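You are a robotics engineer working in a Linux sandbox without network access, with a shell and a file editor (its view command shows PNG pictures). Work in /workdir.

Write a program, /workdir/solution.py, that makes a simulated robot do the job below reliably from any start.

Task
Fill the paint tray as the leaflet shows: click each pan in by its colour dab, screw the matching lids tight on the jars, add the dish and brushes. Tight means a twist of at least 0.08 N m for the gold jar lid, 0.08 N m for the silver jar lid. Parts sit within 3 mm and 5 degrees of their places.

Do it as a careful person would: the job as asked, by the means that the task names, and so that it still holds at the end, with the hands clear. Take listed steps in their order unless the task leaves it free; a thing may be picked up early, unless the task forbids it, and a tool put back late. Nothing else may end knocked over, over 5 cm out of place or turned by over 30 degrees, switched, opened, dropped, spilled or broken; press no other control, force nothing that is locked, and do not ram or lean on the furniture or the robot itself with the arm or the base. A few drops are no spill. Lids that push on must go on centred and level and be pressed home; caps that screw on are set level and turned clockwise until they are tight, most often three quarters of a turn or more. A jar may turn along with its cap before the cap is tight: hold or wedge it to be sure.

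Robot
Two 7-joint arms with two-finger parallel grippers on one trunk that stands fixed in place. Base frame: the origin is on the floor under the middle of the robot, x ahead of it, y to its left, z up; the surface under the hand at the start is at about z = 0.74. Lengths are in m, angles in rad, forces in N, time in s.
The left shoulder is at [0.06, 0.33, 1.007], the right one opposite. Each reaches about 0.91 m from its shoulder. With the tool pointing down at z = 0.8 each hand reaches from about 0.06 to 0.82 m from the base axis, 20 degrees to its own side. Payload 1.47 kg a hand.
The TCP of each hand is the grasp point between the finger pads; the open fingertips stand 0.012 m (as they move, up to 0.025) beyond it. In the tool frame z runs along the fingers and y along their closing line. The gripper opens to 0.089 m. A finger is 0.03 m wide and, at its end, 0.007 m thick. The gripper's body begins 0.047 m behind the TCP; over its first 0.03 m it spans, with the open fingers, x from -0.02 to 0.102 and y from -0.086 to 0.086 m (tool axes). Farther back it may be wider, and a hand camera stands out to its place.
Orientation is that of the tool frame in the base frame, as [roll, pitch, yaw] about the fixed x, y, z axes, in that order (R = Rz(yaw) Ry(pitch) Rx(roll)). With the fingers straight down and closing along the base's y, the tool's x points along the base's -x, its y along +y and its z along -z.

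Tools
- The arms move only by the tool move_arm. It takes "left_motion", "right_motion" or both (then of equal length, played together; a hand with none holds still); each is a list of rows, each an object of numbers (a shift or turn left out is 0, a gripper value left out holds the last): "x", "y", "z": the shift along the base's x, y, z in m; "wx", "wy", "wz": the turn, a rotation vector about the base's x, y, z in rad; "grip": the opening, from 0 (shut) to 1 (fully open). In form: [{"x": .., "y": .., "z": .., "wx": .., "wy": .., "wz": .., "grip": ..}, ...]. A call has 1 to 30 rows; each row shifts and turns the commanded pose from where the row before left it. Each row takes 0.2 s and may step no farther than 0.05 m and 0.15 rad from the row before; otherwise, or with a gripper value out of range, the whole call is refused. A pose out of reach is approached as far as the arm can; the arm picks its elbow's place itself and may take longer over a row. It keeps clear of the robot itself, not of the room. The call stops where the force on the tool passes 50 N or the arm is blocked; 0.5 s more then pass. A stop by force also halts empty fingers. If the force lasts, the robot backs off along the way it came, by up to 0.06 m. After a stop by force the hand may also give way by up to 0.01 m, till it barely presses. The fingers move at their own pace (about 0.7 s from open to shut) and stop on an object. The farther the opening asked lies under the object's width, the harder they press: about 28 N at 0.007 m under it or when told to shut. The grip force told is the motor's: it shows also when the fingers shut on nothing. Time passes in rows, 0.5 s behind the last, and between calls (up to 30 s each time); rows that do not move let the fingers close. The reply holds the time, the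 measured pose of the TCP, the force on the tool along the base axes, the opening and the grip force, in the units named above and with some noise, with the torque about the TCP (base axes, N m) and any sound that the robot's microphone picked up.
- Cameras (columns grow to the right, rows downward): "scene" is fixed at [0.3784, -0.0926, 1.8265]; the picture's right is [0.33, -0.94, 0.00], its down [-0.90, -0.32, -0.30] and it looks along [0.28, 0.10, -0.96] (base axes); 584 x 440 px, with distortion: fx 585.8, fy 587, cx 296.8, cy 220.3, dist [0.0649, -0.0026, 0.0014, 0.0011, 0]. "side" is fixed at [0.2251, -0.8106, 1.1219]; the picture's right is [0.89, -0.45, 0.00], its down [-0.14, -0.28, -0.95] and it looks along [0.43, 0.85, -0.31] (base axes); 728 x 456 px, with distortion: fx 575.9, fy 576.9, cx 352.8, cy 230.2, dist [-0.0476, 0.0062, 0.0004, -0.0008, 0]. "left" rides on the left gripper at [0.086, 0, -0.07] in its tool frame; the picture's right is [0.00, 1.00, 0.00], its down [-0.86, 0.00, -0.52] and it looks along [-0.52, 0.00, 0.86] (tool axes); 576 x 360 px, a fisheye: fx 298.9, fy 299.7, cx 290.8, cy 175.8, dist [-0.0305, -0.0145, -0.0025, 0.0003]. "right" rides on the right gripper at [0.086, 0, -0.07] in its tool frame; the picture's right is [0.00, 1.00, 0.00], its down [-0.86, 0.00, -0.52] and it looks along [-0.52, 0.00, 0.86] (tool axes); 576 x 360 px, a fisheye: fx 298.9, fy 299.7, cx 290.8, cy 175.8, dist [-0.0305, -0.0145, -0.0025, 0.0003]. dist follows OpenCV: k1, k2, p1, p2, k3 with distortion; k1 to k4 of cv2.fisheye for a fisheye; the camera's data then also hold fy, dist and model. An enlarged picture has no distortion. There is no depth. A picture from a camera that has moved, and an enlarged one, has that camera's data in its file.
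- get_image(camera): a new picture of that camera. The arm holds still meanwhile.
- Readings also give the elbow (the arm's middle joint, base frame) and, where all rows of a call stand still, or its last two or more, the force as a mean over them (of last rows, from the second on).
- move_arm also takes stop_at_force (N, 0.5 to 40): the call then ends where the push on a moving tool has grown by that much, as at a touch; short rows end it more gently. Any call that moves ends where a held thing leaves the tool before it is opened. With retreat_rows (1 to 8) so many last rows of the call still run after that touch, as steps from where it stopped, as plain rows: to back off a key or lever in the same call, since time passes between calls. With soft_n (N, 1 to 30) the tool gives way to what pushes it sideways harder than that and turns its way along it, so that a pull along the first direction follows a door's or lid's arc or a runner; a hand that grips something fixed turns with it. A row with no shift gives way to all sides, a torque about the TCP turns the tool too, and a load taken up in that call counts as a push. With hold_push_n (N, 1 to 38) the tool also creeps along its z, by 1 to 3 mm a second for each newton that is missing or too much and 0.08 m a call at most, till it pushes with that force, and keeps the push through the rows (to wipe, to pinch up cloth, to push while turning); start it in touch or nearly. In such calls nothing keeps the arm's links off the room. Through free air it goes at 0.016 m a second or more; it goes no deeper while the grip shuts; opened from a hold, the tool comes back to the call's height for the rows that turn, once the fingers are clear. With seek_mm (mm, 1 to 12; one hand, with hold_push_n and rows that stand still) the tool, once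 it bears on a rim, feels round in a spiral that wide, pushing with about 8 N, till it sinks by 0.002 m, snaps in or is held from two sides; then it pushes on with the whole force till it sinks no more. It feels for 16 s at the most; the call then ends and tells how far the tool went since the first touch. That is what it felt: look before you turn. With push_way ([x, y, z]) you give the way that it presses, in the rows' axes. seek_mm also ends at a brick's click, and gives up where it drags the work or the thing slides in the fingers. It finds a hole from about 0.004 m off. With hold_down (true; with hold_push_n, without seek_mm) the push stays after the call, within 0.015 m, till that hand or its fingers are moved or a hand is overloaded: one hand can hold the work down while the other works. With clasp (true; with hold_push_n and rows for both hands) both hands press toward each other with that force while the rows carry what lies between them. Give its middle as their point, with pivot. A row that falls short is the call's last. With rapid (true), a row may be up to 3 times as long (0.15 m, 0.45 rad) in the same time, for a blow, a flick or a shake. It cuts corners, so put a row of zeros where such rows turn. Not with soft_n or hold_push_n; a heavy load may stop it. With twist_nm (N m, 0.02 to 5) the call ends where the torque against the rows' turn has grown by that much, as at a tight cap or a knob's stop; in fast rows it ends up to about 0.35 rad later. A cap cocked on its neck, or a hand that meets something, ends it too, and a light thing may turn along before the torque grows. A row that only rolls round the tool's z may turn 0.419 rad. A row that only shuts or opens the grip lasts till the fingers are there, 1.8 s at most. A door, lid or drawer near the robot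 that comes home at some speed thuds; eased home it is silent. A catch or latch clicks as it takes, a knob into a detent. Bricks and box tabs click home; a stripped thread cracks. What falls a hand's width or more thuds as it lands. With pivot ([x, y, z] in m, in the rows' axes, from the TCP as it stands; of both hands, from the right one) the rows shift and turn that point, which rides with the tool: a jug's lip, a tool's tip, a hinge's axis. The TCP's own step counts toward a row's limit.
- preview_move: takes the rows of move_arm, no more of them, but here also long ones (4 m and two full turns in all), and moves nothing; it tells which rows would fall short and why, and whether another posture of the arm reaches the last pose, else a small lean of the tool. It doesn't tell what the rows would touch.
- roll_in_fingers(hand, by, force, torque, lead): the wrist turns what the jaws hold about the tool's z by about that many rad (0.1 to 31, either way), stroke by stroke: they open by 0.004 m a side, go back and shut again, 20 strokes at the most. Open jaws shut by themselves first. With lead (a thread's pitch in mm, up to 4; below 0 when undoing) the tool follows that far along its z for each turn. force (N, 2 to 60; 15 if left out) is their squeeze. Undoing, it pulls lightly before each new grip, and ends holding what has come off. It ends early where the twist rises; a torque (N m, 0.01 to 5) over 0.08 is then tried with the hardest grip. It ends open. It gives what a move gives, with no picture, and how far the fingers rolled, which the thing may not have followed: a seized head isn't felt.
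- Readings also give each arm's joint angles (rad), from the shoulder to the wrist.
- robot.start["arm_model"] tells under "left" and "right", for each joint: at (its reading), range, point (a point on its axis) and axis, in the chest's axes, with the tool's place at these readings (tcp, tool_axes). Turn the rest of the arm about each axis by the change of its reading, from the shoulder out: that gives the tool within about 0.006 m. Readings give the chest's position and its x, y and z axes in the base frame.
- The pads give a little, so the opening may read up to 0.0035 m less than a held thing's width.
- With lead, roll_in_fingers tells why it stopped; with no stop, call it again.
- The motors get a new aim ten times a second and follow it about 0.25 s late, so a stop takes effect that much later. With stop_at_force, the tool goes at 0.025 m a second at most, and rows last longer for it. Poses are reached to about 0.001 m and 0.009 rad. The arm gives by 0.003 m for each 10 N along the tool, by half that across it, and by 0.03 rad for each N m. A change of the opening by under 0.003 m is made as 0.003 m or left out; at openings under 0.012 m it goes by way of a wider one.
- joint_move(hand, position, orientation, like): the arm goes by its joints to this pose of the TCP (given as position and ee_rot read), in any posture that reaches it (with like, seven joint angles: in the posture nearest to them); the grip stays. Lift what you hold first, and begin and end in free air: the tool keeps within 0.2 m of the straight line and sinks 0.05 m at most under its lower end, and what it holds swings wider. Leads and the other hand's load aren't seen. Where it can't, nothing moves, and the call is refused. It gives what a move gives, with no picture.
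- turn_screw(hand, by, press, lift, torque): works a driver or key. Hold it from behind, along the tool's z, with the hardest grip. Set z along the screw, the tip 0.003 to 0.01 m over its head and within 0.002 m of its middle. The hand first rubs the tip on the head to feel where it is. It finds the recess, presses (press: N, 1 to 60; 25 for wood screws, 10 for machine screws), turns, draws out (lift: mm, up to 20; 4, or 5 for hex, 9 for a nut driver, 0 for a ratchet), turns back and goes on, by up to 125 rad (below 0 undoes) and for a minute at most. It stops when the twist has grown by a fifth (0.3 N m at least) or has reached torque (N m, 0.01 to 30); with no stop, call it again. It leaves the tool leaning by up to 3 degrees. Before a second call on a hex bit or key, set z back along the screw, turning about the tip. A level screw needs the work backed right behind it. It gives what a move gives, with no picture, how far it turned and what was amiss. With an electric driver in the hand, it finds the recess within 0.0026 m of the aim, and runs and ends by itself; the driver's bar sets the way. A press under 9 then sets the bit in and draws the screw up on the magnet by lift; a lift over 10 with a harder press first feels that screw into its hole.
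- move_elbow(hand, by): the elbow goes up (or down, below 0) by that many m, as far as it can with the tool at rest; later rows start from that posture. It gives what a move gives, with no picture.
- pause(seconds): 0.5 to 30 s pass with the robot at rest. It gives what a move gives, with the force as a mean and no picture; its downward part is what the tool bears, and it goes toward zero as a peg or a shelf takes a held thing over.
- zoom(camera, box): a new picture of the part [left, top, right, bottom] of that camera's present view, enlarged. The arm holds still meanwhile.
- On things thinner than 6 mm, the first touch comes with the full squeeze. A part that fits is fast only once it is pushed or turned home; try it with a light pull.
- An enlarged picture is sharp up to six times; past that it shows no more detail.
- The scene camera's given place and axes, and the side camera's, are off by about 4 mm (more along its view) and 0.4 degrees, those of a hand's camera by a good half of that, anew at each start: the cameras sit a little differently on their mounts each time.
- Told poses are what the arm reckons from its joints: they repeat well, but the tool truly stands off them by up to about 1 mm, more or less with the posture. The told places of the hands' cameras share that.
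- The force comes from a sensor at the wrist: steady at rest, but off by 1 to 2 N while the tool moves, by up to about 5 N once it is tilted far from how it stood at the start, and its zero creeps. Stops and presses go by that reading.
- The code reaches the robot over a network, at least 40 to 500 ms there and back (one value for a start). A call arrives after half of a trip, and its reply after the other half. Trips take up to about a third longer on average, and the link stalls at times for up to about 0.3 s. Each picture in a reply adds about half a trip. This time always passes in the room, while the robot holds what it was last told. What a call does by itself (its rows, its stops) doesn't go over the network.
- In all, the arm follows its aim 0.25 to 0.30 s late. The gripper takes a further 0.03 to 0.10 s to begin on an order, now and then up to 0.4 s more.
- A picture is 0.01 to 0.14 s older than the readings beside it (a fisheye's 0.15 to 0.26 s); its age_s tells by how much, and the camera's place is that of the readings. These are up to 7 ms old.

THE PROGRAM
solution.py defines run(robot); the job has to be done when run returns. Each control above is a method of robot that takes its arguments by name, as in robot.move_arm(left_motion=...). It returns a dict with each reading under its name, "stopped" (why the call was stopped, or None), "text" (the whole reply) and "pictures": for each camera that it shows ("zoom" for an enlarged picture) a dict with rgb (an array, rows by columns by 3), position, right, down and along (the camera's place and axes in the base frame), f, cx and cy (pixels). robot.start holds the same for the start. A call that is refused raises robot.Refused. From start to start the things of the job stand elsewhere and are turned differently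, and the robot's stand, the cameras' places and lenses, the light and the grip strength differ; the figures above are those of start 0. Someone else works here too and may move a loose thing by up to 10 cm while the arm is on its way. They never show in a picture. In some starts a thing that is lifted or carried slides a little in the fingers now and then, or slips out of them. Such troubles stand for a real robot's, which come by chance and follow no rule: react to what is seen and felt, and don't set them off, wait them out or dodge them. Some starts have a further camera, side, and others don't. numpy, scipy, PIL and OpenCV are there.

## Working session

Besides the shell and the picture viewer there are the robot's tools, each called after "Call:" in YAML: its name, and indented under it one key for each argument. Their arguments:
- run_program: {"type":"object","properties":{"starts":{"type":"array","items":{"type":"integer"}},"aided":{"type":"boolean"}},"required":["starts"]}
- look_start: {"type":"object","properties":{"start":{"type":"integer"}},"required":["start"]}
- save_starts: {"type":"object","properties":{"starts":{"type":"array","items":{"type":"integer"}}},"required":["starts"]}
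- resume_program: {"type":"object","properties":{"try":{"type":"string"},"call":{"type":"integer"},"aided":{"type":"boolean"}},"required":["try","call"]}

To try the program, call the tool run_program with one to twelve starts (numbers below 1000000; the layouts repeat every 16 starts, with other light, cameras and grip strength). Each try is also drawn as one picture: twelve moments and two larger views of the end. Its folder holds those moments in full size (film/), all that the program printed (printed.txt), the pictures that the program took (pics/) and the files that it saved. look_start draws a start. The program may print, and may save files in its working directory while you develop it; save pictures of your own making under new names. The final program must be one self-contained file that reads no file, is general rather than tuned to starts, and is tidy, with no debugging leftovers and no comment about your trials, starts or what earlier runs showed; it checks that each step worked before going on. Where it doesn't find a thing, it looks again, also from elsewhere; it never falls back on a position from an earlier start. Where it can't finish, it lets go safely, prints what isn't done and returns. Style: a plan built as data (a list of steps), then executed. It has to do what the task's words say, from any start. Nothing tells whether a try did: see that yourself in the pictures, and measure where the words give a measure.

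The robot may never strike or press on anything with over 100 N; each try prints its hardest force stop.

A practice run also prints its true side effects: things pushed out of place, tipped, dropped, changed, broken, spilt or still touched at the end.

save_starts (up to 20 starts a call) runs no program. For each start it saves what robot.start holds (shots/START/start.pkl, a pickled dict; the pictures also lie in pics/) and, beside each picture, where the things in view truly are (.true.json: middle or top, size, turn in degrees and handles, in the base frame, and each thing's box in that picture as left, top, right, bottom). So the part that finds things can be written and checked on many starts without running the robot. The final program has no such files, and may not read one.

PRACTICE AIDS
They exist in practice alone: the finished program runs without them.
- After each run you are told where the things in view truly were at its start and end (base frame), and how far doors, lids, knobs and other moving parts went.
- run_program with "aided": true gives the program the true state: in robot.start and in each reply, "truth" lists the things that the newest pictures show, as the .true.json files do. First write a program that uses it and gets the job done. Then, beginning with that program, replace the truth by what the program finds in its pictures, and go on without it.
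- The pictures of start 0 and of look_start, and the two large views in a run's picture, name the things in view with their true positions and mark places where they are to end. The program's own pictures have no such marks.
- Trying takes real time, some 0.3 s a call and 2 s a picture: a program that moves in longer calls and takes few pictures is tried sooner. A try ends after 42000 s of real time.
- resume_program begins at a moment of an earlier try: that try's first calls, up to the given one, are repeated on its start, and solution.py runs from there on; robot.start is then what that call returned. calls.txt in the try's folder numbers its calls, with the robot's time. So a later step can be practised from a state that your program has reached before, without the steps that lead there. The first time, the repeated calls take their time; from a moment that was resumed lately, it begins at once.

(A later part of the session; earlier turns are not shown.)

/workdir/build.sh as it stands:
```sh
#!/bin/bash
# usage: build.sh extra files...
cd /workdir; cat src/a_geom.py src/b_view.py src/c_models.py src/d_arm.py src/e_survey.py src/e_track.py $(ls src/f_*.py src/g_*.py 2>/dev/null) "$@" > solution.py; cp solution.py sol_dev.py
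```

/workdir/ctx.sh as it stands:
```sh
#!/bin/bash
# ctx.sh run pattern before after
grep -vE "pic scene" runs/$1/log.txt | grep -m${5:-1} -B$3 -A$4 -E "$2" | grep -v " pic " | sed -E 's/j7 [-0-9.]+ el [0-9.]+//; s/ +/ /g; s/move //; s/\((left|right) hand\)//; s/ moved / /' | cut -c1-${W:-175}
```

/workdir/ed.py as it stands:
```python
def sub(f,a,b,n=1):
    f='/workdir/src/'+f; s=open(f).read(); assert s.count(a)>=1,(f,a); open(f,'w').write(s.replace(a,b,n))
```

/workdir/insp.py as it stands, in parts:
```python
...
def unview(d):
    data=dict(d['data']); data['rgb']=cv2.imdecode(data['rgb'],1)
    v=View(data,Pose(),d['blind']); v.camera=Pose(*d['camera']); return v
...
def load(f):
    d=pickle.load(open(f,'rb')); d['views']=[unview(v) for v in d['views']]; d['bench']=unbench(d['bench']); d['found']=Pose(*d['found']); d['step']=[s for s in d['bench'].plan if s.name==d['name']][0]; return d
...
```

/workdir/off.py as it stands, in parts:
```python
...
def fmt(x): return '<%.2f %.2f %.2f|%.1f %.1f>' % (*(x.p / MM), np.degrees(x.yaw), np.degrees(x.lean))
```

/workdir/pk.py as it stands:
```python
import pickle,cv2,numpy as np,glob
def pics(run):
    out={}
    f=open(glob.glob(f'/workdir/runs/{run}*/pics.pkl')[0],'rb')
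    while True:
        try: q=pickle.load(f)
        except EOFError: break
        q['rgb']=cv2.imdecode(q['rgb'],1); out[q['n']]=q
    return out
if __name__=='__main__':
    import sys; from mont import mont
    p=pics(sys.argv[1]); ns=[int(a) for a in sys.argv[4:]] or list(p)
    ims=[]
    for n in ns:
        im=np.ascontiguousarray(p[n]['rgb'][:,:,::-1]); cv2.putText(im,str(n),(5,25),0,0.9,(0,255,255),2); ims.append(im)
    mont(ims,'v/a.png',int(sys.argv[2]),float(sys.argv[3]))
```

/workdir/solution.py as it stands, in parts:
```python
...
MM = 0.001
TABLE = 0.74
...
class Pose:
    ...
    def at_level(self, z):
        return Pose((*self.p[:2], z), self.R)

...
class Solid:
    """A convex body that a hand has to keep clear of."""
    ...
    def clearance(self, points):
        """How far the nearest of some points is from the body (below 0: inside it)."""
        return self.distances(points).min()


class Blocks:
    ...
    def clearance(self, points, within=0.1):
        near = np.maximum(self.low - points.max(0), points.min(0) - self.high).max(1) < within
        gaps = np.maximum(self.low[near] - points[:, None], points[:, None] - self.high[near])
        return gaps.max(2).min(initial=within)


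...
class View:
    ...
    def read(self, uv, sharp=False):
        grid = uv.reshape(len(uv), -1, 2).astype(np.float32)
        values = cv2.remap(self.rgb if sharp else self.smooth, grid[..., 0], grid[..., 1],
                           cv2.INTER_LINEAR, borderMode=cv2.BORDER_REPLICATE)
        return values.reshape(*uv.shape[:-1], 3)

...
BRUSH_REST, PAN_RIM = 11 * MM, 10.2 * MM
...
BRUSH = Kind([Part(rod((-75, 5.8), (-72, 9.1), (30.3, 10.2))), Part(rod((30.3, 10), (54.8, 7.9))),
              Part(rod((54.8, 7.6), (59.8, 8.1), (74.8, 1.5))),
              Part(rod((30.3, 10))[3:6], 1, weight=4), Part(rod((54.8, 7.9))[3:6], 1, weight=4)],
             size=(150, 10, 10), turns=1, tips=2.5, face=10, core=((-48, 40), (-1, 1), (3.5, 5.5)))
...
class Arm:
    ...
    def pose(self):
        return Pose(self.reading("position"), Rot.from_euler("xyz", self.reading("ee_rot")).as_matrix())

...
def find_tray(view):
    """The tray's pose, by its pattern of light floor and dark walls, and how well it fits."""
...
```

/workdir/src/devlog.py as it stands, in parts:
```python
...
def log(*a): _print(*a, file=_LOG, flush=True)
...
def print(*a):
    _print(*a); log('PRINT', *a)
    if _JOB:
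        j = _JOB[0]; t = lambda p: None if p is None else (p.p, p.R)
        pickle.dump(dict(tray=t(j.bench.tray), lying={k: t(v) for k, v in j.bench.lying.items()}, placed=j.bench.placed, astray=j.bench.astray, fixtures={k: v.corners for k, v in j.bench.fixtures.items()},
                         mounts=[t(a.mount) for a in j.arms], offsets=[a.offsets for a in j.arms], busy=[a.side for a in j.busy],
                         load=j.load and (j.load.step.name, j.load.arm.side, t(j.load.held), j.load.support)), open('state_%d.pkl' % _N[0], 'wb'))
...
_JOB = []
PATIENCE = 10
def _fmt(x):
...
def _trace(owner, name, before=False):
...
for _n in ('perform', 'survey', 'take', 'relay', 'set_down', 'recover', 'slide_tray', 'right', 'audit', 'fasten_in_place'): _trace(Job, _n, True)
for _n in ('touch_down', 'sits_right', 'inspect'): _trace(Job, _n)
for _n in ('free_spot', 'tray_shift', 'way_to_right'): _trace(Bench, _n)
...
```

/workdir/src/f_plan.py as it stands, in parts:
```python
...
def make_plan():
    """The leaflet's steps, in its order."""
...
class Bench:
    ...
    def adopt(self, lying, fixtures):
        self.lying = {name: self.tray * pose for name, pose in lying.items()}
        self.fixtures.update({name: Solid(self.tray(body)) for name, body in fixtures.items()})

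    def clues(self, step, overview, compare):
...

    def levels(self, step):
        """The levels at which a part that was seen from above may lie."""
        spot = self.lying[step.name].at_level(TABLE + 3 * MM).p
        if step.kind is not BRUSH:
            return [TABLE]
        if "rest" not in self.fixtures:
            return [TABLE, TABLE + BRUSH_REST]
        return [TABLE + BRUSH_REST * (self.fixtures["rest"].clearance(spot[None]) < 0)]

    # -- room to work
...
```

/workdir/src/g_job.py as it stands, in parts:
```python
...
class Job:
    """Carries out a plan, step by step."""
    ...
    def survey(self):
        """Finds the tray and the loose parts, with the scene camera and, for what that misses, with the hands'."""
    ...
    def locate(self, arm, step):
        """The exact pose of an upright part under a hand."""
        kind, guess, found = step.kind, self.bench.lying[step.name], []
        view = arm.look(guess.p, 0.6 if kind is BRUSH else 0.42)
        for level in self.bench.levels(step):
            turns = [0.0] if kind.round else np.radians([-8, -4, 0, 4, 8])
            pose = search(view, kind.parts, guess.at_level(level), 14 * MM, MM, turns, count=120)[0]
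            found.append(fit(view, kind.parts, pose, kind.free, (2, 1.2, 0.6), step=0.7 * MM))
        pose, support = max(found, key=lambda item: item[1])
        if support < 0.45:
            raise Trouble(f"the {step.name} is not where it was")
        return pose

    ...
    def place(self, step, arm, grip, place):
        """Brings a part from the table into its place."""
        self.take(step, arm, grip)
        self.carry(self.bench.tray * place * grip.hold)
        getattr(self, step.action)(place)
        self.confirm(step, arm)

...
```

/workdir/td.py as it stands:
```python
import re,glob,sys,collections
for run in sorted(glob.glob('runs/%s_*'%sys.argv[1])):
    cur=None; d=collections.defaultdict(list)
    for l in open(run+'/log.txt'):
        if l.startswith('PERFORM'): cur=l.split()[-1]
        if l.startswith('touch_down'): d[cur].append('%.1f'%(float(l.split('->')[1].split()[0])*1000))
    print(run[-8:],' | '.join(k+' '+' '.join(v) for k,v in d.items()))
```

```bash
cd /workdir; python3 - <<'E'
from ed import sub
sub('f_plan.py','''        self.lying = {name: self.tray * pose for name, pose in lying.items()}
        self.fixtures.update({name: Solid(self.tray(body)) for name, body in fixtures.items()})
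''','''        """Takes over the loose parts and the fixtures of a survey."""
        self.fixtures.update({name: Solid(self.tray(body)) for name, body in fixtures.items()})
        poses = [(step, self.tray * lying[step.name]) for step in self.plan if step.name in lying]
        self.lying = {step.name: pose.at_level(self.levels(step.kind, pose)[0]) for step, pose in poses}
''')
sub('f_plan.py','''    def levels(self, step):
        """The levels at which a part that was seen from above may lie."""
        spot = self.lying[step.name].at_level(TABLE + 3 * MM).p
        if step.kind is not BRUSH:
            return [TABLE]
        if "rest" not in self.fixtures:
            return [TABLE, TABLE + BRUSH_REST]
        return [TABLE + BRUSH_REST * (self.fixtures["rest"].clearance(spot[None]) < 0)]
''','''    def levels(self, kind, pose):
        """The levels at which a part that was seen from above may lie: a brush may be on its rest."""
        if kind is not BRUSH:
            return [TABLE]
        if "rest" not in self.fixtures:
            return [TABLE + BRUSH_REST, TABLE]
        on_rest = self.fixtures["rest"].clearance(pose.at_level(TABLE + 3 * MM).p[None]) < 0
        return [TABLE + BRUSH_REST if on_rest else TABLE]
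''')
sub('g_job.py','self.bench.levels(step)','self.bench.levels(kind, guess)')
sub('devlog.py',"for _n in ('touch_down', 'sits_right', 'inspect'): _trace(Job, _n)","""for _n in ('sits_right', 'inspect'): _trace(Job, _n)
_td = Job.touch_down
def _touch(self, goal, *a):
    _td(self, goal, *a); log('touch_down', _fmt(goal), '-> %.4f' % (self.load.arm.pose.p[2] - goal.p[2]))
Job.touch_down = _touch""")
sub('devlog.py','PATIENCE = 10','PATIENCE = 20')
E
cat > t9.py <<'E'
from off import *
import insp,glob
plan=make_plan()
for f in sorted(glob.glob('runs/030_start31/clue*.pkl'))+sorted(glob.glob('runs/030_start29/clue*.pkl'))[-1:]:
    d=pickle.load(open(f,'rb')); v=insp.unview(d['now']['view']); placed=d['now']['placed']
    a,s=find_tray(v,[]); b,s2=find_tray(v,[st.place(st.kind.corners) for st in plan if st.name in placed]); print(len(placed),fmt(a),round(s,2),fmt(b),round(s2,2))
E
python3 t9.py; ./build.sh src/devlog.py; python3 -m pyflakes solution.py 2>/dev/null | head; python3 -c "import ast;ast.parse(open('solution.py').read())"
```

```text
13 <569.45 -2.71 756.00|-6.9 0.0> 0.65 <569.45 -2.75 756.00|-6.9 0.0> 0.78
17 <569.65 -2.48 756.00|-7.0 0.0> 0.61 <569.64 -2.49 756.00|-7.0 0.0> 0.74
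18 <569.70 -2.62 756.00|-6.9 0.0> 0.58 <569.69 -2.63 756.00|-6.9 0.0> 0.72
18 <584.82 -196.22 756.00|-176.9 0.0> 0.76 <584.82 -196.08 756.00|-176.9 0.0> 0.9
```

Call:
run_program:
  starts: [33,36,37,38,39,40,41,42,43,44]

```text
start 33: the program ran to its end; ended at 945 s after 468 calls; force stops 0; side effects: none; picture: runs/031_start33/film.png
truly, at the start (base frame, m): paint tray middle [0.576, -0.092, 0.755], turned -89.0 degrees; gold wax jar middle [0.407, -0.388, 0.757], turned 20.0 degrees; silver wax jar middle [0.486, -0.301, 0.757], turned 140.0 degrees; mixing dish middle [0.448, -0.521, 0.748], turned -171.0 degrees; blue paintbrush middle [0.689, -0.39, 0.756], turned -90.0 degrees; blue paintbrush middle [0.731, -0.39, 0.756], turned -90.0 degrees; white paint pan middle [0.735, 0.365, 0.746], turned -77.0 degrees; yellow paint pan middle [0.408, 0.173, 0.746], turned -88.0 degrees; orange paint pan middle [0.741, 0.082, 0.746], turned -92.0 degrees; red paint pan middle [0.613, 0.119, 0.746], turned -120.0 degrees; pink paint pan middle [0.683, 0.191, 0.746], turned 127.0 degrees; purple paint pan middle [0.531, 0.131, 0.746], turned 99.0 degrees; blue paint pan middle [0.754, 0.239, 0.746], turned 34.0 degrees; teal paint pan middle [0.548, 0.201, 0.746], turned 25.0 degrees; green paint pan middle [0.734, 0.022, 0.746], turned 5.0 degrees; brown paint pan middle [0.618, 0.424, 0.746], turned -49.0 degrees
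truly, at the end (base frame, m): paint tray middle [0.576, -0.092, 0.755], turned -89.0 degrees; gold wax jar middle [0.624, -0.147, 0.773], turned 2.0 degrees; silver wax jar middle [0.625, -0.209, 0.773], turned -179.0 degrees; mixing dish middle [0.537, -0.191, 0.764], turned -90.0 degrees; blue paintbrush middle [0.525, -0.044, 0.768], turned -90.0 degrees; blue paintbrush middle [0.496, -0.044, 0.768], turned -90.0 degrees; white paint pan middle [0.623, 0.031, 0.762], turned -89.0 degrees; yellow paint pan middle [0.623, 0.005, 0.762], turned -89.0 degrees; orange paint pan middle [0.623, -0.021, 0.762], turned 91.0 degrees; red paint pan middle [0.623, -0.047, 0.762], turned 90.0 degrees; pink paint pan middle [0.624, -0.073, 0.762], turned 91.0 degrees; purple paint pan middle [0.624, -0.099, 0.762], turned 90.0 degrees; blue paint pan middle [0.569, 0.03, 0.762], turned 91.0 degrees; teal paint pan middle [0.569, 0.004, 0.762], turned -89.0 degrees; green paint pan middle [0.569, -0.022, 0.762], turned -89.0 degrees; brown paint pan middle [0.569, -0.048, 0.762], turned -89.0 degrees
The tray is filled.

start 36: the program ran to its end; ended at 976 s after 500 calls; force stops 0; side effects: none; picture: runs/031_start36/film.png
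truly, at the start (base frame, m): paint tray middle [0.581, -0.003, 0.755], turned 1.0 degrees; gold wax jar middle [0.575, -0.319, 0.757], turned 91.0 degrees; silver wax jar middle [0.595, -0.253, 0.757], turned -70.0 degrees; mixing dish middle [0.517, -0.517, 0.748], turned 63.0 degrees; blue paintbrush middle [0.739, -0.29, 0.756], turned -90.0 degrees; blue paintbrush middle [0.781, -0.29, 0.756], turned -90.0 degrees; white paint pan middle [0.745, 0.447, 0.746], turned -92.0 degrees; yellow paint pan middle [0.521, 0.266, 0.746], turned -168.0 degrees; orange paint pan middle [0.824, 0.27, 0.746], turned -12.0 degrees; red paint pan middle [0.748, 0.238, 0.746], turned -105.0 degrees; pink paint pan middle [0.849, 0.4, 0.746], turned 62.0 degrees; purple paint pan middle [0.616, 0.222, 0.746], turned -178.0 degrees; blue paint pan middle [0.605, 0.367, 0.746], turned -32.0 degrees; teal paint pan middle [0.691, 0.168, 0.746], turned -88.0 degrees; green paint pan middle [0.792, 0.199, 0.746], turned -92.0 degrees; brown paint pan middle [0.55, 0.431, 0.746], turned 20.0 degrees
truly, at the end (base frame, m): paint tray middle [0.582, -0.002, 0.755], turned 1.0 degrees; gold wax jar middle [0.636, 0.047, 0.773], turned 90.0 degrees; silver wax jar middle [0.699, 0.048, 0.773], turned 2.0 degrees; mixing dish middle [0.68, -0.04, 0.764], turned 0.0 degrees; blue paintbrush middle [0.533, -0.083, 0.768], turned 1.0 degrees; blue paintbrush middle [0.533, -0.053, 0.768], turned 1.0 degrees; white paint pan middle [0.459, 0.044, 0.762], turned -179.0 degrees; yellow paint pan middle [0.485, 0.045, 0.762], turned -179.0 degrees; orange paint pan middle [0.511, 0.045, 0.762], turned 1.0 degrees; red paint pan middle [0.537, 0.045, 0.762], turned -179.0 degrees; pink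 paint pan middle [0.563, 0.046, 0.762], turned -179.0 degrees; purple paint pan middle [0.589, 0.046, 0.762], turned -179.0 degrees; blue paint pan middle [0.46, -0.01, 0.762], turned 1.0 degrees; teal paint pan middle [0.486, -0.009, 0.762], turned 0.0 degrees; green paint pan middle [0.512, -0.009, 0.762], turned -179.0 degrees; brown paint pan middle [0.538, -0.009, 0.762], turned 1.0 degrees
The tray is filled.

start 37: the program ran to its end; ended at 854 s after 474 calls; force stops 0; side effects: none; picture: runs/031_start37/film.png
truly, at the start (base frame, m): paint tray middle [0.554, 0.049, 0.755], turned -20.0 degrees; gold wax jar middle [0.516, -0.263, 0.757], turned -162.0 degrees; silver wax jar middle [0.434, -0.175, 0.757], turned -125.0 degrees; mixing dish middle [0.503, -0.361, 0.748], turned 125.0 degrees; blue paintbrush middle [0.689, -0.24, 0.756], turned -90.0 degrees; blue paintbrush middle [0.731, -0.24, 0.756], turned -90.0 degrees; white paint pan middle [0.679, 0.49, 0.746], turned 133.0 degrees; yellow paint pan middle [0.58, 0.427, 0.746], turned -55.0 degrees; orange paint pan middle [0.748, 0.312, 0.746], turned 127.0 degrees; red paint pan middle [0.711, 0.24, 0.746], turned 73.0 degrees; pink paint pan middle [0.828, 0.379, 0.746], turned 169.0 degrees; purple paint pan middle [0.402, 0.272, 0.746], turned 169.0 degrees; blue paint pan middle [0.735, 0.397, 0.746], turned 164.0 degrees; teal paint pan middle [0.615, 0.236, 0.746], turned -87.0 degrees; green paint pan middle [0.675, 0.332, 0.746], turned -64.0 degrees; brown paint pan middle [0.434, 0.414, 0.746], turned 71.0 degrees
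truly, at the end (base frame, m): paint tray middle [0.554, 0.049, 0.755], turned -20.0 degrees; gold wax jar middle [0.622, 0.075, 0.773], turned -111.0 degrees; silver wax jar middle [0.681, 0.054, 0.773], turned -109.0 degrees; mixing dish middle [0.633, -0.022, 0.764], turned 160.0 degrees; blue paintbrush middle [0.49, 0.019, 0.768], turned -20.0 degrees; blue paintbrush middle [0.479, -0.009, 0.768], turned -20.0 degrees; white paint pan middle [0.456, 0.136, 0.762], turned 160.0 degrees; yellow paint pan middle [0.48, 0.127, 0.762], turned -21.0 degrees; orange paint pan middle [0.505, 0.118, 0.762], turned -20.0 degrees; red paint pan middle [0.529, 0.109, 0.762], turned -20.0 degrees; pink paint pan middle [0.554, 0.1, 0.762], turned 160.0 degrees; purple paint pan middle [0.578, 0.091, 0.762], turned 160.0 degrees; blue paint pan middle [0.437, 0.085, 0.762], turned 160.0 degrees; teal paint pan middle [0.462, 0.076, 0.762], turned -20.0 degrees; green paint pan middle [0.486, 0.067, 0.762], turned -20.0 degrees; brown paint pan middle [0.511, 0.058, 0.762], turned -20.0 degrees
silver lid: the silver lid has slid in the fingers
The tray is filled.

start 38: the program ran to its end; ended at 908 s after 504 calls; force stops 0; side effects: none; picture: runs/031_start38/film.png
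truly, at the start (base frame, m): paint tray middle [0.612, 0.012, 0.755], turned 1.0 degrees; gold wax jar middle [0.468, -0.241, 0.757], turned -169.0 degrees; silver wax jar middle [0.423, -0.177, 0.757], turned 125.0 degrees; mixing dish middle [0.574, -0.37, 0.748], turned -126.0 degrees; blue paintbrush middle [0.689, -0.29, 0.756], turned -90.0 degrees; blue paintbrush middle [0.731, -0.29, 0.756], turned -90.0 degrees; white paint pan middle [0.603, 0.415, 0.746], turned -95.0 degrees; yellow paint pan middle [0.52, 0.267, 0.746], turned -72.0 degrees; orange paint pan middle [0.735, 0.289, 0.746], turned -141.0 degrees; red paint pan middle [0.649, 0.209, 0.746], turned -70.0 degrees; pink paint pan middle [0.662, 0.443, 0.746], turned 1.0 degrees; purple paint pan middle [0.512, 0.212, 0.746], turned -75.0 degrees; blue paint pan middle [0.67, 0.287, 0.746], turned 31.0 degrees; teal paint pan middle [0.584, 0.324, 0.746], turned -134.0 degrees; green paint pan middle [0.669, 0.158, 0.746], turned 7.0 degrees; brown paint pan middle [0.519, 0.368, 0.746], turned -169.0 degrees
truly, at the end (base frame, m): paint tray middle [0.583, 0.014, 0.755], turned 1.0 degrees; gold wax jar middle [0.637, 0.063, 0.773], turned -179.0 degrees; silver wax jar middle [0.7, 0.064, 0.773], turned -177.0 degrees; mixing dish middle [0.682, -0.024, 0.764], turned -179.0 degrees; blue paintbrush middle [0.534, -0.037, 0.768], turned 1.0 degrees; blue paintbrush middle [0.534, -0.067, 0.768], turned 1.0 degrees; white paint pan middle [0.46, 0.06, 0.762], turned -179.0 degrees; yellow paint pan middle [0.486, 0.06, 0.762], turned 1.0 degrees; orange paint pan middle [0.512, 0.061, 0.762], turned -179.0 degrees; red paint pan middle [0.538, 0.061, 0.762], turned 1.0 degrees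; pink paint pan middle [0.564, 0.062, 0.762], turned 1.0 degrees; purple paint pan middle [0.59, 0.062, 0.762], turned 1.0 degrees; blue paint pan middle [0.461, 0.006, 0.762], turned 1.0 degrees; teal paint pan middle [0.487, 0.006, 0.762], turned -179.0 degrees; green paint pan middle [0.513, 0.007, 0.762], turned 1.0 degrees; brown paint pan middle [0.539, 0.007, 0.762], turned -179.0 degrees
white pan: the fingers did not get hold of the tray's wall
teal pan: the teal pan is not where it was
The tray is filled.

start 39: the program ran to its end; ended at 924 s after 541 calls; force stops 0; side effects: none; picture: runs/031_start39/film.png
truly, at the start (base frame, m): paint tray middle [0.503, 0.047, 0.755], turned 17.0 degrees; gold wax jar middle [0.419, -0.236, 0.757], turned 29.0 degrees; silver wax jar middle [0.495, -0.204, 0.757], turned -110.0 degrees; mixing dish middle [0.635, -0.38, 0.748], turned 113.0 degrees; blue paintbrush middle [0.689, -0.24, 0.756], turned -90.0 degrees; blue paintbrush middle [0.731, -0.24, 0.756], turned -90.0 degrees; white paint pan middle [0.62, 0.539, 0.746], turned -144.0 degrees; yellow paint pan middle [0.388, 0.353, 0.746], turned -20.0 degrees; orange paint pan middle [0.695, 0.316, 0.746], turned -26.0 degrees; red paint pan middle [0.624, 0.239, 0.746], turned -90.0 degrees; pink paint pan middle [0.766, 0.473, 0.746], turned 144.0 degrees; purple paint pan middle [0.534, 0.305, 0.746], turned -5.0 degrees; blue paint pan middle [0.627, 0.353, 0.746], turned 101.0 degrees; teal paint pan middle [0.432, 0.269, 0.746], turned -161.0 degrees; green paint pan middle [0.67, 0.248, 0.746], turned -164.0 degrees; brown paint pan middle [0.517, 0.444, 0.746], turned 45.0 degrees
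truly, at the end (base frame, m): paint tray middle [0.504, 0.048, 0.755], turned 17.0 degrees; gold wax jar middle [0.542, 0.11, 0.773], turned 18.0 degrees; silver wax jar middle [0.602, 0.127, 0.773], turned -74.0 degrees; mixing dish middle [0.609, 0.038, 0.764], turned -163.0 degrees; blue paintbrush middle [0.471, -0.015, 0.768], turned 17.0 degrees; blue paintbrush middle [0.479, -0.043, 0.768], turned 16.0 degrees; white paint pan middle [0.373, 0.059, 0.762], turned -163.0 degrees; yellow paint pan middle [0.398, 0.066, 0.762], turned -163.0 degrees; orange paint pan middle [0.423, 0.074, 0.762], turned -163.0 degrees; red paint pan middle [0.448, 0.081, 0.762], turned 17.0 degrees; pink paint pan middle [0.473, 0.089, 0.762], turned -163.0 degrees; purple paint pan middle [0.497, 0.096, 0.762], turned 17.0 degrees; blue paint pan middle [0.389, 0.007, 0.762], turned -163.0 degrees; teal paint pan middle [0.413, 0.014, 0.762], turned -163.0 degrees; green paint pan middle [0.438, 0.022, 0.762], turned -163.0 degrees; brown paint pan middle [0.463, 0.029, 0.762], turned 17.0 degrees
yellow pan: the yellow pan has slid in the fingers
orange pan: the orange pan has slid in the fingers
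silver jar: the silver jar is not where it was
The tray is filled.

start 40: the program ran to its end; ended at 1168 s after 545 calls; force stops 0; side effects: none; picture: runs/031_start40/film.png
truly, at the start (base frame, m): paint tray middle [0.602, -0.034, 0.755], turned -85.0 degrees; gold wax jar middle [0.501, -0.381, 0.757], turned 178.0 degrees; silver wax jar middle [0.331, -0.098, 0.757], turned -56.0 degrees; mixing dish middle [0.59, -0.464, 0.748], turned -41.0 degrees; blue paintbrush middle [0.689, -0.34, 0.756], turned -90.0 degrees; blue paintbrush middle [0.731, -0.34, 0.756], turned -90.0 degrees; white paint pan middle [0.56, 0.388, 0.746], turned -97.0 degrees; yellow paint pan middle [0.652, 0.326, 0.746], turned -101.0 degrees; orange paint pan middle [0.821, 0.091, 0.746], turned -85.0 degrees; red paint pan middle [0.706, 0.201, 0.746], turned -92.0 degrees; pink paint pan middle [0.737, 0.35, 0.746], turned 65.0 degrees; purple paint pan middle [0.441, 0.04, 0.746], turned -118.0 degrees; blue paint pan middle [0.62, 0.178, 0.746], turned -68.0 degrees; teal paint pan middle [0.476, 0.19, 0.746], turned -106.0 degrees; green paint pan middle [0.762, 0.091, 0.746], turned -174.0 degrees; brown paint pan middle [0.538, 0.232, 0.746], turned -16.0 degrees
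truly, at the end (base frame, m): paint tray middle [0.595, -0.035, 0.755], turned -87.0 degrees; gold wax jar middle [0.646, -0.088, 0.773], turned -178.0 degrees; silver wax jar middle [0.649, -0.151, 0.773], turned 3.0 degrees; mixing dish middle [0.56, -0.135, 0.764], turned 94.0 degrees; blue paintbrush middle [0.514, 0.011, 0.768], turned -88.0 degrees; blue paintbrush middle [0.543, 0.013, 0.768], turned -88.0 degrees; white paint pan middle [0.638, 0.089, 0.762], turned 93.0 degrees; yellow paint pan middle [0.639, 0.063, 0.762], turned 93.0 degrees; orange paint pan middle [0.64, 0.037, 0.762], turned -87.0 degrees; red paint pan middle [0.641, 0.011, 0.762], turned -87.0 degrees; pink paint pan middle [0.643, -0.015, 0.762], turned -87.0 degrees; purple paint pan middle [0.644, -0.041, 0.762], turned -88.0 degrees; blue paint pan middle [0.584, 0.087, 0.762], turned -88.0 degrees; teal paint pan middle [0.585, 0.061, 0.762], turned -87.0 degrees; green paint pan middle [0.586, 0.035, 0.762], turned 93.0 degrees; brown paint pan middle [0.587, 0.009, 0.762], turned -87.0 degrees
silver jar: it slipped out of the right hand
dish: the dish has slid in the fingers
dish: it slipped out of the right hand
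The tray is filled.

start 41: the program ran to its end; ended at 908 s after 506 calls; force stops 0; side effects: none; picture: runs/031_start41/film.png
truly, at the start (base frame, m): paint tray middle [0.587, -0.148, 0.755], turned -90.0 degrees; gold wax jar middle [0.407, -0.404, 0.757], turned -120.0 degrees; silver wax jar middle [0.499, -0.377, 0.757], turned 144.0 degrees; mixing dish middle [0.592, -0.608, 0.748], turned -87.0 degrees; blue paintbrush middle [0.689, -0.44, 0.756], turned -90.0 degrees; blue paintbrush middle [0.731, -0.44, 0.756], turned -90.0 degrees; white paint pan middle [0.507, 0.293, 0.746], turned -13.0 degrees; yellow paint pan middle [0.647, 0.237, 0.746], turned -56.0 degrees; orange paint pan middle [0.695, 0.132, 0.746], turned -62.0 degrees; red paint pan middle [0.739, -0.003, 0.746], turned 124.0 degrees; pink paint pan middle [0.605, 0.348, 0.746], turned 102.0 degrees; purple paint pan middle [0.438, 0.096, 0.746], turned 126.0 degrees; blue paint pan middle [0.594, 0.234, 0.746], turned -91.0 degrees; teal paint pan middle [0.519, 0.1, 0.746], turned 132.0 degrees; green paint pan middle [0.614, 0.072, 0.746], turned 112.0 degrees; brown paint pan middle [0.498, 0.186, 0.746], turned 161.0 degrees
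truly, at the end (base frame, m): paint tray middle [0.584, -0.15, 0.755], turned -91.0 degrees; gold wax jar middle [0.631, -0.206, 0.773], turned -90.0 degrees; silver wax jar middle [0.63, -0.269, 0.773], turned 180.0 degrees; mixing dish middle [0.542, -0.247, 0.764], turned -92.0 degrees; blue paintbrush middle [0.534, -0.101, 0.768], turned -91.0 degrees; blue paintbrush middle [0.505, -0.101, 0.768], turned -91.0 degrees; white paint pan middle [0.633, -0.029, 0.762], turned -91.0 degrees; yellow paint pan middle [0.633, -0.055, 0.762], turned -91.0 degrees; orange paint pan middle [0.633, -0.081, 0.762], turned -91.0 degrees; red paint pan middle [0.632, -0.107, 0.762], turned -90.0 degrees; pink paint pan middle [0.632, -0.133, 0.762], turned -91.0 degrees; purple paint pan middle [0.631, -0.159, 0.762], turned 89.0 degrees; blue paint pan middle [0.579, -0.028, 0.762], turned -91.0 degrees; teal paint pan middle [0.579, -0.054, 0.762], turned 89.0 degrees; green paint pan middle [0.579, -0.08, 0.762], turned 89.0 degrees; brown paint pan middle [0.578, -0.106, 0.762], turned 89.0 degrees
dish: the dish has slid in the fingers
The tray is filled.

start 42: the program ran to its end; ended at 1202 s after 640 calls; force stops 0; side effects: none; picture: runs/031_start42/film.png
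truly, at the start (base frame, m): paint tray middle [0.627, -0.008, 0.755], turned 8.0 degrees; gold wax jar middle [0.458, -0.331, 0.757], turned -170.0 degrees; silver wax jar middle [0.5, -0.175, 0.757], turned -57.0 degrees; mixing dish middle [0.589, -0.46, 0.748], turned -1.0 degrees; blue paintbrush middle [0.739, -0.29, 0.756], turned -90.0 degrees; blue paintbrush middle [0.781, -0.29, 0.756], turned -90.0 degrees; white paint pan middle [0.61, 0.406, 0.746], turned 50.0 degrees; yellow paint pan middle [0.435, 0.278, 0.746], turned 6.0 degrees; orange paint pan middle [0.734, 0.289, 0.746], turned -14.0 degrees; red paint pan middle [0.714, 0.158, 0.746], turned -148.0 degrees; pink paint pan middle [0.819, 0.378, 0.746], turned 118.0 degrees; purple paint pan middle [0.479, 0.15, 0.746], turned -42.0 degrees; blue paint pan middle [0.696, 0.4, 0.746], turned 143.0 degrees; teal paint pan middle [0.547, 0.252, 0.746], turned 10.0 degrees; green paint pan middle [0.603, 0.16, 0.746], turned 129.0 degrees; brown paint pan middle [0.523, 0.397, 0.746], turned -140.0 degrees
truly, at the end (base frame, m): paint tray middle [0.588, -0.006, 0.755], turned 9.0 degrees; gold wax jar middle [0.635, 0.05, 0.773], turned -172.0 degrees; silver wax jar middle [0.698, 0.059, 0.773], turned 10.0 degrees; mixing dish middle [0.691, -0.031, 0.764], turned 9.0 degrees; blue paintbrush middle [0.547, -0.062, 0.768], turned 9.0 degrees; blue paintbrush middle [0.551, -0.092, 0.768], turned 9.0 degrees; white paint pan middle [0.46, 0.024, 0.762], turned 9.0 degrees; yellow paint pan middle [0.486, 0.027, 0.762], turned 8.0 degrees; orange paint pan middle [0.512, 0.031, 0.762], turned 9.0 degrees; red paint pan middle [0.537, 0.035, 0.762], turned -172.0 degrees; pink paint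 pan middle [0.563, 0.039, 0.762], turned -171.0 degrees; purple paint pan middle [0.589, 0.043, 0.762], turned 9.0 degrees; blue paint pan middle [0.468, -0.03, 0.762], turned -172.0 degrees; teal paint pan middle [0.494, -0.026, 0.762], turned 9.0 degrees; green paint pan middle [0.52, -0.022, 0.762], turned -172.0 degrees; brown paint pan middle [0.545, -0.018, 0.762], turned 9.0 degrees
purple pan: the purple pan is not where it was
brown pan: the brown pan has slid in the fingers
gold jar: the right hand did not arrive (it fell short)
gold jar: the gold jar has slid in the fingers
dish: the dish has slid in the fingers
dish: a finger met something at the dish
The tray is filled.

start 43: the program ran to its end; ended at 880 s after 491 calls; force stops 0; side effects: none; picture: runs/031_start43/film.png
truly, at the start (base frame, m): paint tray middle [0.558, -0.192, 0.755], turned -14.0 degrees; gold wax jar middle [0.552, -0.43, 0.757], turned -98.0 degrees; silver wax jar middle [0.471, -0.405, 0.757], turned -106.0 degrees; mixing dish middle [0.438, -0.501, 0.748], turned 21.0 degrees; blue paintbrush middle [0.689, -0.44, 0.756], turned -90.0 degrees; blue paintbrush middle [0.731, -0.44, 0.756], turned -90.0 degrees; white paint pan middle [0.725, 0.167, 0.746], turned -127.0 degrees; yellow paint pan middle [0.47, 0.144, 0.746], turned 161.0 degrees; orange paint pan middle [0.841, 0.079, 0.746], turned 37.0 degrees; red paint pan middle [0.661, 0.09, 0.746], turned 169.0 degrees; pink paint pan middle [0.748, 0.286, 0.746], turned -90.0 degrees; purple paint pan middle [0.525, 0.024, 0.746], turned -2.0 degrees; blue paint pan middle [0.499, 0.201, 0.746], turned -57.0 degrees; teal paint pan middle [0.427, 0.066, 0.746], turned -110.0 degrees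; green paint pan middle [0.705, 0.044, 0.746], turned -95.0 degrees; brown paint pan middle [0.566, 0.187, 0.746], turned -101.0 degrees
truly, at the end (base frame, m): paint tray middle [0.558, -0.193, 0.755], turned -13.0 degrees; gold wax jar middle [0.622, -0.159, 0.773], turned -104.0 degrees; silver wax jar middle [0.684, -0.173, 0.773], turned -104.0 degrees; mixing dish middle [0.644, -0.254, 0.764], turned -14.0 degrees; blue paintbrush middle [0.497, -0.229, 0.768], turned -13.0 degrees; blue paintbrush middle [0.491, -0.259, 0.768], turned -13.0 degrees; white paint pan middle [0.45, -0.118, 0.762], turned 166.0 degrees; yellow paint pan middle [0.475, -0.124, 0.762], turned 167.0 degrees; orange paint pan middle [0.501, -0.13, 0.762], turned 167.0 degrees; red paint pan middle [0.526, -0.136, 0.762], turned 166.0 degrees; pink paint pan middle [0.551, -0.142, 0.762], turned -13.0 degrees; purple paint pan middle [0.577, -0.148, 0.762], turned -14.0 degrees; blue paint pan middle [0.438, -0.17, 0.762], turned -13.0 degrees; teal paint pan middle [0.463, -0.176, 0.762], turned 167.0 degrees; green paint pan middle [0.488, -0.182, 0.762], turned 166.0 degrees; brown paint pan middle [0.514, -0.188, 0.762], turned -13.0 degrees
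dish: the dish has slid in the fingers
The tray is filled.

start 44: the program ran to its end; ended at 883 s after 483 calls; force stops 0; side effects: none; picture: runs/031_start44/film.png
truly, at the start (base frame, m): paint tray middle [0.579, 0.02, 0.755], turned -164.0 degrees; gold wax jar middle [0.57, -0.192, 0.757], turned 5.0 degrees; silver wax jar middle [0.422, -0.199, 0.757], turned 115.0 degrees; mixing dish middle [0.364, -0.388, 0.748], turned -55.0 degrees; blue paintbrush middle [0.689, -0.29, 0.756], turned -90.0 degrees; blue paintbrush middle [0.731, -0.29, 0.756], turned -90.0 degrees; white paint pan middle [0.686, 0.492, 0.746], turned -96.0 degrees; yellow paint pan middle [0.466, 0.251, 0.746], turned -101.0 degrees; orange paint pan middle [0.877, 0.253, 0.746], turned 96.0 degrees; red paint pan middle [0.657, 0.208, 0.746], turned 109.0 degrees; pink paint pan middle [0.789, 0.389, 0.746], turned -173.0 degrees; purple paint pan middle [0.604, 0.219, 0.746], turned 91.0 degrees; blue paint pan middle [0.574, 0.337, 0.746], turned -73.0 degrees; teal paint pan middle [0.552, 0.193, 0.746], turned 101.0 degrees; green paint pan middle [0.763, 0.282, 0.746], turned -67.0 degrees; brown paint pan middle [0.488, 0.42, 0.746], turned 125.0 degrees
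truly, at the end (base frame, m): paint tray middle [0.555, 0.035, 0.755], turned -163.0 degrees; gold wax jar middle [0.517, -0.027, 0.773], turned 18.0 degrees; silver wax jar middle [0.457, -0.046, 0.773], turned 108.0 degrees; mixing dish middle [0.451, 0.043, 0.764], turned 17.0 degrees; blue paintbrush middle [0.588, 0.097, 0.768], turned -163.0 degrees; blue paintbrush middle [0.579, 0.126, 0.768], turned -163.0 degrees; white paint pan middle [0.686, 0.025, 0.762], turned -163.0 degrees; yellow paint pan middle [0.661, 0.017, 0.762], turned 17.0 degrees; orange paint pan middle [0.637, 0.009, 0.762], turned 17.0 degrees; red paint pan middle [0.612, 0.002, 0.762], turned -163.0 degrees; pink paint pan middle [0.587, -0.006, 0.762], turned -163.0 degrees; purple paint pan middle [0.562, -0.014, 0.762], turned -163.0 degrees; blue paint pan middle [0.67, 0.076, 0.762], turned 18.0 degrees; teal paint pan middle [0.645, 0.069, 0.762], turned -163.0 degrees; green paint pan middle [0.621, 0.061, 0.762], turned 17.0 degrees; brown paint pan middle [0.596, 0.053, 0.762], turned -163.0 degrees
The tray is filled.
```

```bash
cd /workdir; python3 td.py 031; W=150 ./ctx.sh 031_start38 "did not get hold" 9 0;  W=260 ./ctx.sh 031_start42 "did not arrive" 9 0; W=150 ./ctx.sh 031_start42 "finger met" 36 0 | cut -c1-120
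```

```text
_start33 pan 1.4 1.2 1.5 1.2 1.2 1.2 1.3 1.3 1.2 1.2 1.3 1.2 | jar 0.6 0.1 | lid 4.5 4.6 | dish 0.2 | brush 0.7 0.5
_start36 pan 1.1 1.2 1.3 1.4 1.5 1.0 0.9 1.5 1.1 1.2 1.1 1.5 | jar -0.0 0.3 | lid 4.5 4.5 | dish -0.0 | brush 0.6 0.7
_start37 pan 1.1 1.3 1.7 1.4 1.2 1.0 1.6 1.1 1.6 1.2 1.2 1.1 | jar 0.2 0.4 | lid 4.6 4.8 | dish 0.0 | brush 1.5 0.6
_start38 pan 1.2 1.2 1.2 1.3 1.6 1.2 1.2 1.4 1.2 1.2 0.9 1.2 | jar 0.2 0.1 | lid 4.7 4.7 | dish -0.2 | brush 0.8 0.8
_start39 pan 1.3 1.5 1.4 1.5 1.2 1.5 1.3 1.0 1.3 1.4 1.4 1.5 | jar -0.2 0.1 | lid 4.7 4.7 | dish 0.1 | brush 0.7 0.4
_start40 pan -0.2 1.0 1.4 1.4 1.0 1.2 1.2 1.2 1.4 1.1 1.3 1.4 | jar -0.2 -0.1 | lid 4.7 4.2 | dish 4.0 | brush 0.5 0.8
_start41 pan 1.6 1.8 1.4 1.5 1.2 1.3 1.3 1.4 1.3 1.5 1.3 1.1 | jar 0.1 0.0 | lid 8.5 4.6 | dish 4.9 5.1 | brush 0.4 0.4
_start42 pan 1.1 1.7 0.9 1.3 1.4 1.7 1.2 1.2 1.4 3.8 1.2 1.5 1.2 | jar 0.2 0.1 | lid 4.3 4.6 | dish -0.1 | brush 0.6 0.5
_start43 pan 1.4 1.2 1.5 1.4 1.6 1.2 1.3 1.3 1.1 1.3 1.3 1.1 | jar -0.3 -0.3 | lid 8.1 4.6 | dish -0.3 | brush 0.6 0.6
_start44 pan 1.2 1.7 1.6 1.4 1.1 1.3 1.6 1.3 1.0 1.6 1.1 1.3 | jar -0.2 -0.3 | lid 4.3 4.5 | dish 4.7 | brush 0.7 0.7
 c33 83.9 r n=3 [0.4608, 0.0312, 0.9349] [1.583 0.005] F [0.3, 0.4, 0.0] w 0.0167 0.0 
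 c34 86.2 r n=8 [0.4795, -0.2637, 0.9353] [1.581 0.004] F [0.5, 0.4, -0.4] w 0.0167 0.1 
 c35 88.8 join r n=0 posit=[0.48, -0.26392000000000004, 0.9348000000000001] orien=[3.141592653589793, 0.0, 0.0] like=[0.0, 0.0, 0.0, 2.0, 0.0, 1.1, 0.
 c36 92.3 r n=14 [0.4609, 0.0317, 0.8254] [1.583 0.005] F [0.3, 0.0, -0.2] w 0.0167 0.0 
 fit find_tray_near <611.0 12.8 755.7|0.9 0.0> 0.83
 fit find_tray_near <610.8 13.0 756.0|0.8 0.0> 0.82
 c38 94.0 r n=2 [0.4596, 0.0311, 0.8257] [1.581 0.006] F [0.2, 0.2, 0.0] w 0.0167 0.0 
 c39 97.2 r n=11 stop_=4 [0.4596, 0.0311, 0.7843] [1.583 0.003] F [0.3, 0.3, 0.4] w 0.0167 0.1 stop 11 : FORCE
PRINT white pan: the fingers did not get hold of the tray's wall
 fit locate <458.5 -331.1 740.0|11.0 0.0> 0.88
 c395 614.5 r n=2 [0.4593, -0.3315, 0.807] [0.194 0.003] F [0.1, 0.0, -0.5] w 0.0502 0.0 
 c396 617.0 r n=8 stop_=4 [0.4594, -0.3313, 0.7779] [0.194 0.003] F [0.0, -0.3, -0.4] w 0.0502 0.0 
 c397 618.5 r n=1 [0.4594, -0.3312, 0.7781] [0.194 0.003] F [0.0, -0.2, -0.2] w 0.038 28.0 
fit_in_hand -> (<-0.4 0.0 38.1|0.0 180.0> 0.8945) 
 c399 623.0 r n=18 [0.6261, 0.0259, 0.8196] [0.162 0.002] F [0.2, 0.0, -0.4] w 0.038 27.5 right hand out of reach, approached as far as the arm can: row 17 (row 17: joint 1 at its end (1 is at the shoulder); short by 0.025 m and 0.017 rad)
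 c400 626.7 r n=15 [0.4573, -0.3308, 0.82] [0.192 0.005] F [-0.4, 0.1, -0.8] w 0.038 28.2 
PRINT gold jar: the right hand did not arrive (it fell short)
fit_in_hand -> (<3.7 -0.0 31.0|0.0 180.0> 0.2959) 
PRINT dish: the dish has slid in the fingers
RECOVER
 c539 993.9 r n=3 [0.6903, -0.0323, 0.8309] [0.148 0.006] F [0.1, 0.0, -0.5] w 0.0439 27.5 
 c540 995.2 r n=3 [0.6905, -0.0317, 0.8507] [0.148 0.006] F [0.3, 0.0, -0.8] w 0.0439 27.5 
free_spot dish -> <650.0 -180.0 740.0|14.3 0.0> 
SET_DOWN <650.0 -180.0 740.0|14.3 0.0>
 c541 997.6 r n=8 [0.6505, -0.1799, 0.8321] [0.25 0.004] F [-0.2, 0.0, -1.0] w 0.0439 27.7 
 c542 1000.9 r n=13 stop_=4 [0.6506, -0.1804, 0.7845] [0.25 0.002] F [0.4, -0.1, -0.8] w 0.0439 28.7 
 c543 1003.0 r n=10 stop_=3 [0.6506, -0.18, 0.7765] [0.25 0.002] F [-0.3, 0.0, 0.1] w 0.0439 28.0 stop 7 : FORCE
 c544 1004.0 r n=1 [0.6507, -0.18, 0.7765] [0.25 0.002] F [0.0, 0.1, -0.6] w 0.0561 0.1 
 c545 1005.3 r n=3 [0.6509, -0.1804, 0.8119] [0.25 0.003] F [0.0, 0.3, -0.3] w 0.0561 0.1 
PERFORM dish
SURVEY
 c546 1010.4 r n=18 [0.2207, -0.5184, 1.0761] [0.501 0.007] F [0.3, 0.5, -0.1] w 0.0561 0.0 
 fit find_tray <582.4 -11.0 756.0|8.8 0.0> 0.92
 c554 1019.4 r n=18 [0.5402, -0.0363, 0.9061] [0.552 0.002] F [0.0, 0.0, -0.4] w 0.0888 0.1 
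 fit find_tray_near <588.4 -5.8 756.4|8.7 0.0> 0.86
 fit find_tray_near <588.4 -5.8 756.0|8.7 0.0> 0.86
clues [[654.0, -181.0], [662.0, -172.0], [629.0, -215.0]] hint [ 652. -180. 754.]
 c556 1024.5 r n=17 [0.6497, -0.1802, 0.8553] [-1.649 0.006] F [0.1, -0.2, -0.6] w 0.0888 0.1 
 c558 1028.6 r n=16 [0.6497, -0.1804, 0.8555] [0.246 0.003] F [0.1, 0.1, -0.2] w 0.0888 0.1 
 c560 1032.6 r n=16 [0.6497, -0.1805, 0.8554] [2.148 0.005] F [0.0, 0.4, -0.4] w 0.0888 0.1 
inspect dish -> (<652.4 -180.1 757.4|14.3 176.5> 4.2989) [19s]
RIGHT dish <652.4 -180.1 757.4|14.3 176.5>
way_to_right dish -> (left grip<-0.0 -16.8 -9.5|90.0 60.7> w60 c13.1 rest<17.5 0.0 38.7|0.0 150.7>) 
free_spot dish -> <450.0 -200.0 740.0|26.6 0.0> 
TAKE dish left grip<-0.0 -16.8 -9.5|90.0 60.7> w60 c13.1 rest<17.5 0.0 38.7|0.0 150.7>
 c562 1048.5 r n=21 [0.2201, -0.5194, 1.0755] [0.499 0.003] F [0.0, 0.4, 0.2] w 0.0888 0.1 
 c563 1054.8 l n=24 [0.648, -0.1651, 0.8275] [-1.328 0.991] F [0.4, -1.5, 0.9] w 0.0657 0.0 
 c564 1056.7 l n=2 [0.647, -0.1655, 0.8272] [-1.33 0.998] F [0.5, -1.5, 0.7] w 0.0657 0.0 
 c565 1060.5 l n=15 stop_=4 [0.6475, -0.1658, 0.7723] [-1.33 0.998] F [0.4, -1.6, 0.8] w 0.0657 0.0 stop 15 : FORCE
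PRINT dish: a finger met something at the dish
```

```bash
cd /workdir; python3 - <<'E'
from pk import pics
P=pics('031_start42')
for n in P:
    if 375<n<420 and P[n]['cam']=='right': print(n,P[n]['state']['right_joint angles'],P[n]['state']['right_elbow'],P[n]['state']['right_position'])
E
W=150 ./ctx.sh 031_start42 "did not arrive" 16 0 | head -8;  grep -E "inspect" runs/031_start4[02]/log.txt; python3 insp.py 031_start42 1 95 1.3 0 1 2
```

```text
394 [1.656, -0.761, -1.644, 2.414, -0.993, 0.963, 0.515] [0.13, -0.53, 1.217] [0.4592, -0.3315, 0.8069]
398 [1.733, -0.773, -1.763, 2.417, -1.066, 0.901, 0.553] [0.1451, -0.531, 1.2098] [0.4594, -0.3312, 0.7781]
 fit find_tray_near <587.9 -6.6 756.0|8.4 0.0> 0.94
 fit sits_right <596.7 -11.4 756.0|7.7 0.0> <-0.1 -0.0 0.0|-0.7 0.0> 0.78
sits_right -> True 
PERFORM gold jar
TAKE gold jar right grip<0.0 0.0 37.3|0.0 180.0> w38 c0.0 rest
 c392 609.4 l n=20 [0.2194, 0.5193, 1.0752] [-0.506 0.003] F [-0.2, -0.9, -0.1] w 0.0452 0.1 
 c393 613.1 r n=13 [0.4592, -0.3315, 0.8069] [0.192 0.005] F [0.1, 0.1, -0.4] w 0.0502 0.1 
 fit locate <458.5 -331.1 740.0|11.0 0.0> 0.88
runs/031_start40/log.txt:inspect silver jar -> (<319.7 -114.0 739.6|178.5 0.4> 5.2054) [17s]
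runs/031_start40/log.txt:inspect dish -> (<539.8 -123.2 760.3|94.7 11.3> 3.7104) [24s]
runs/031_start40/log.txt:inspect dish -> (<430.4 -118.5 740.0|119.3 0.5> 4.4026) [20s]
runs/031_start42/log.txt:inspect gold jar -> (<549.5 159.1 739.5|44.8 0.1> 5.6767) [21s]
runs/031_start42/log.txt:inspect dish -> (<652.4 -180.1 757.4|14.3 176.5> 4.2989) [19s]
runs/031_start42/log.txt:inspect dish -> (<652.3 -179.8 739.6|14.5 0.8> 4.5813) [19s]
```

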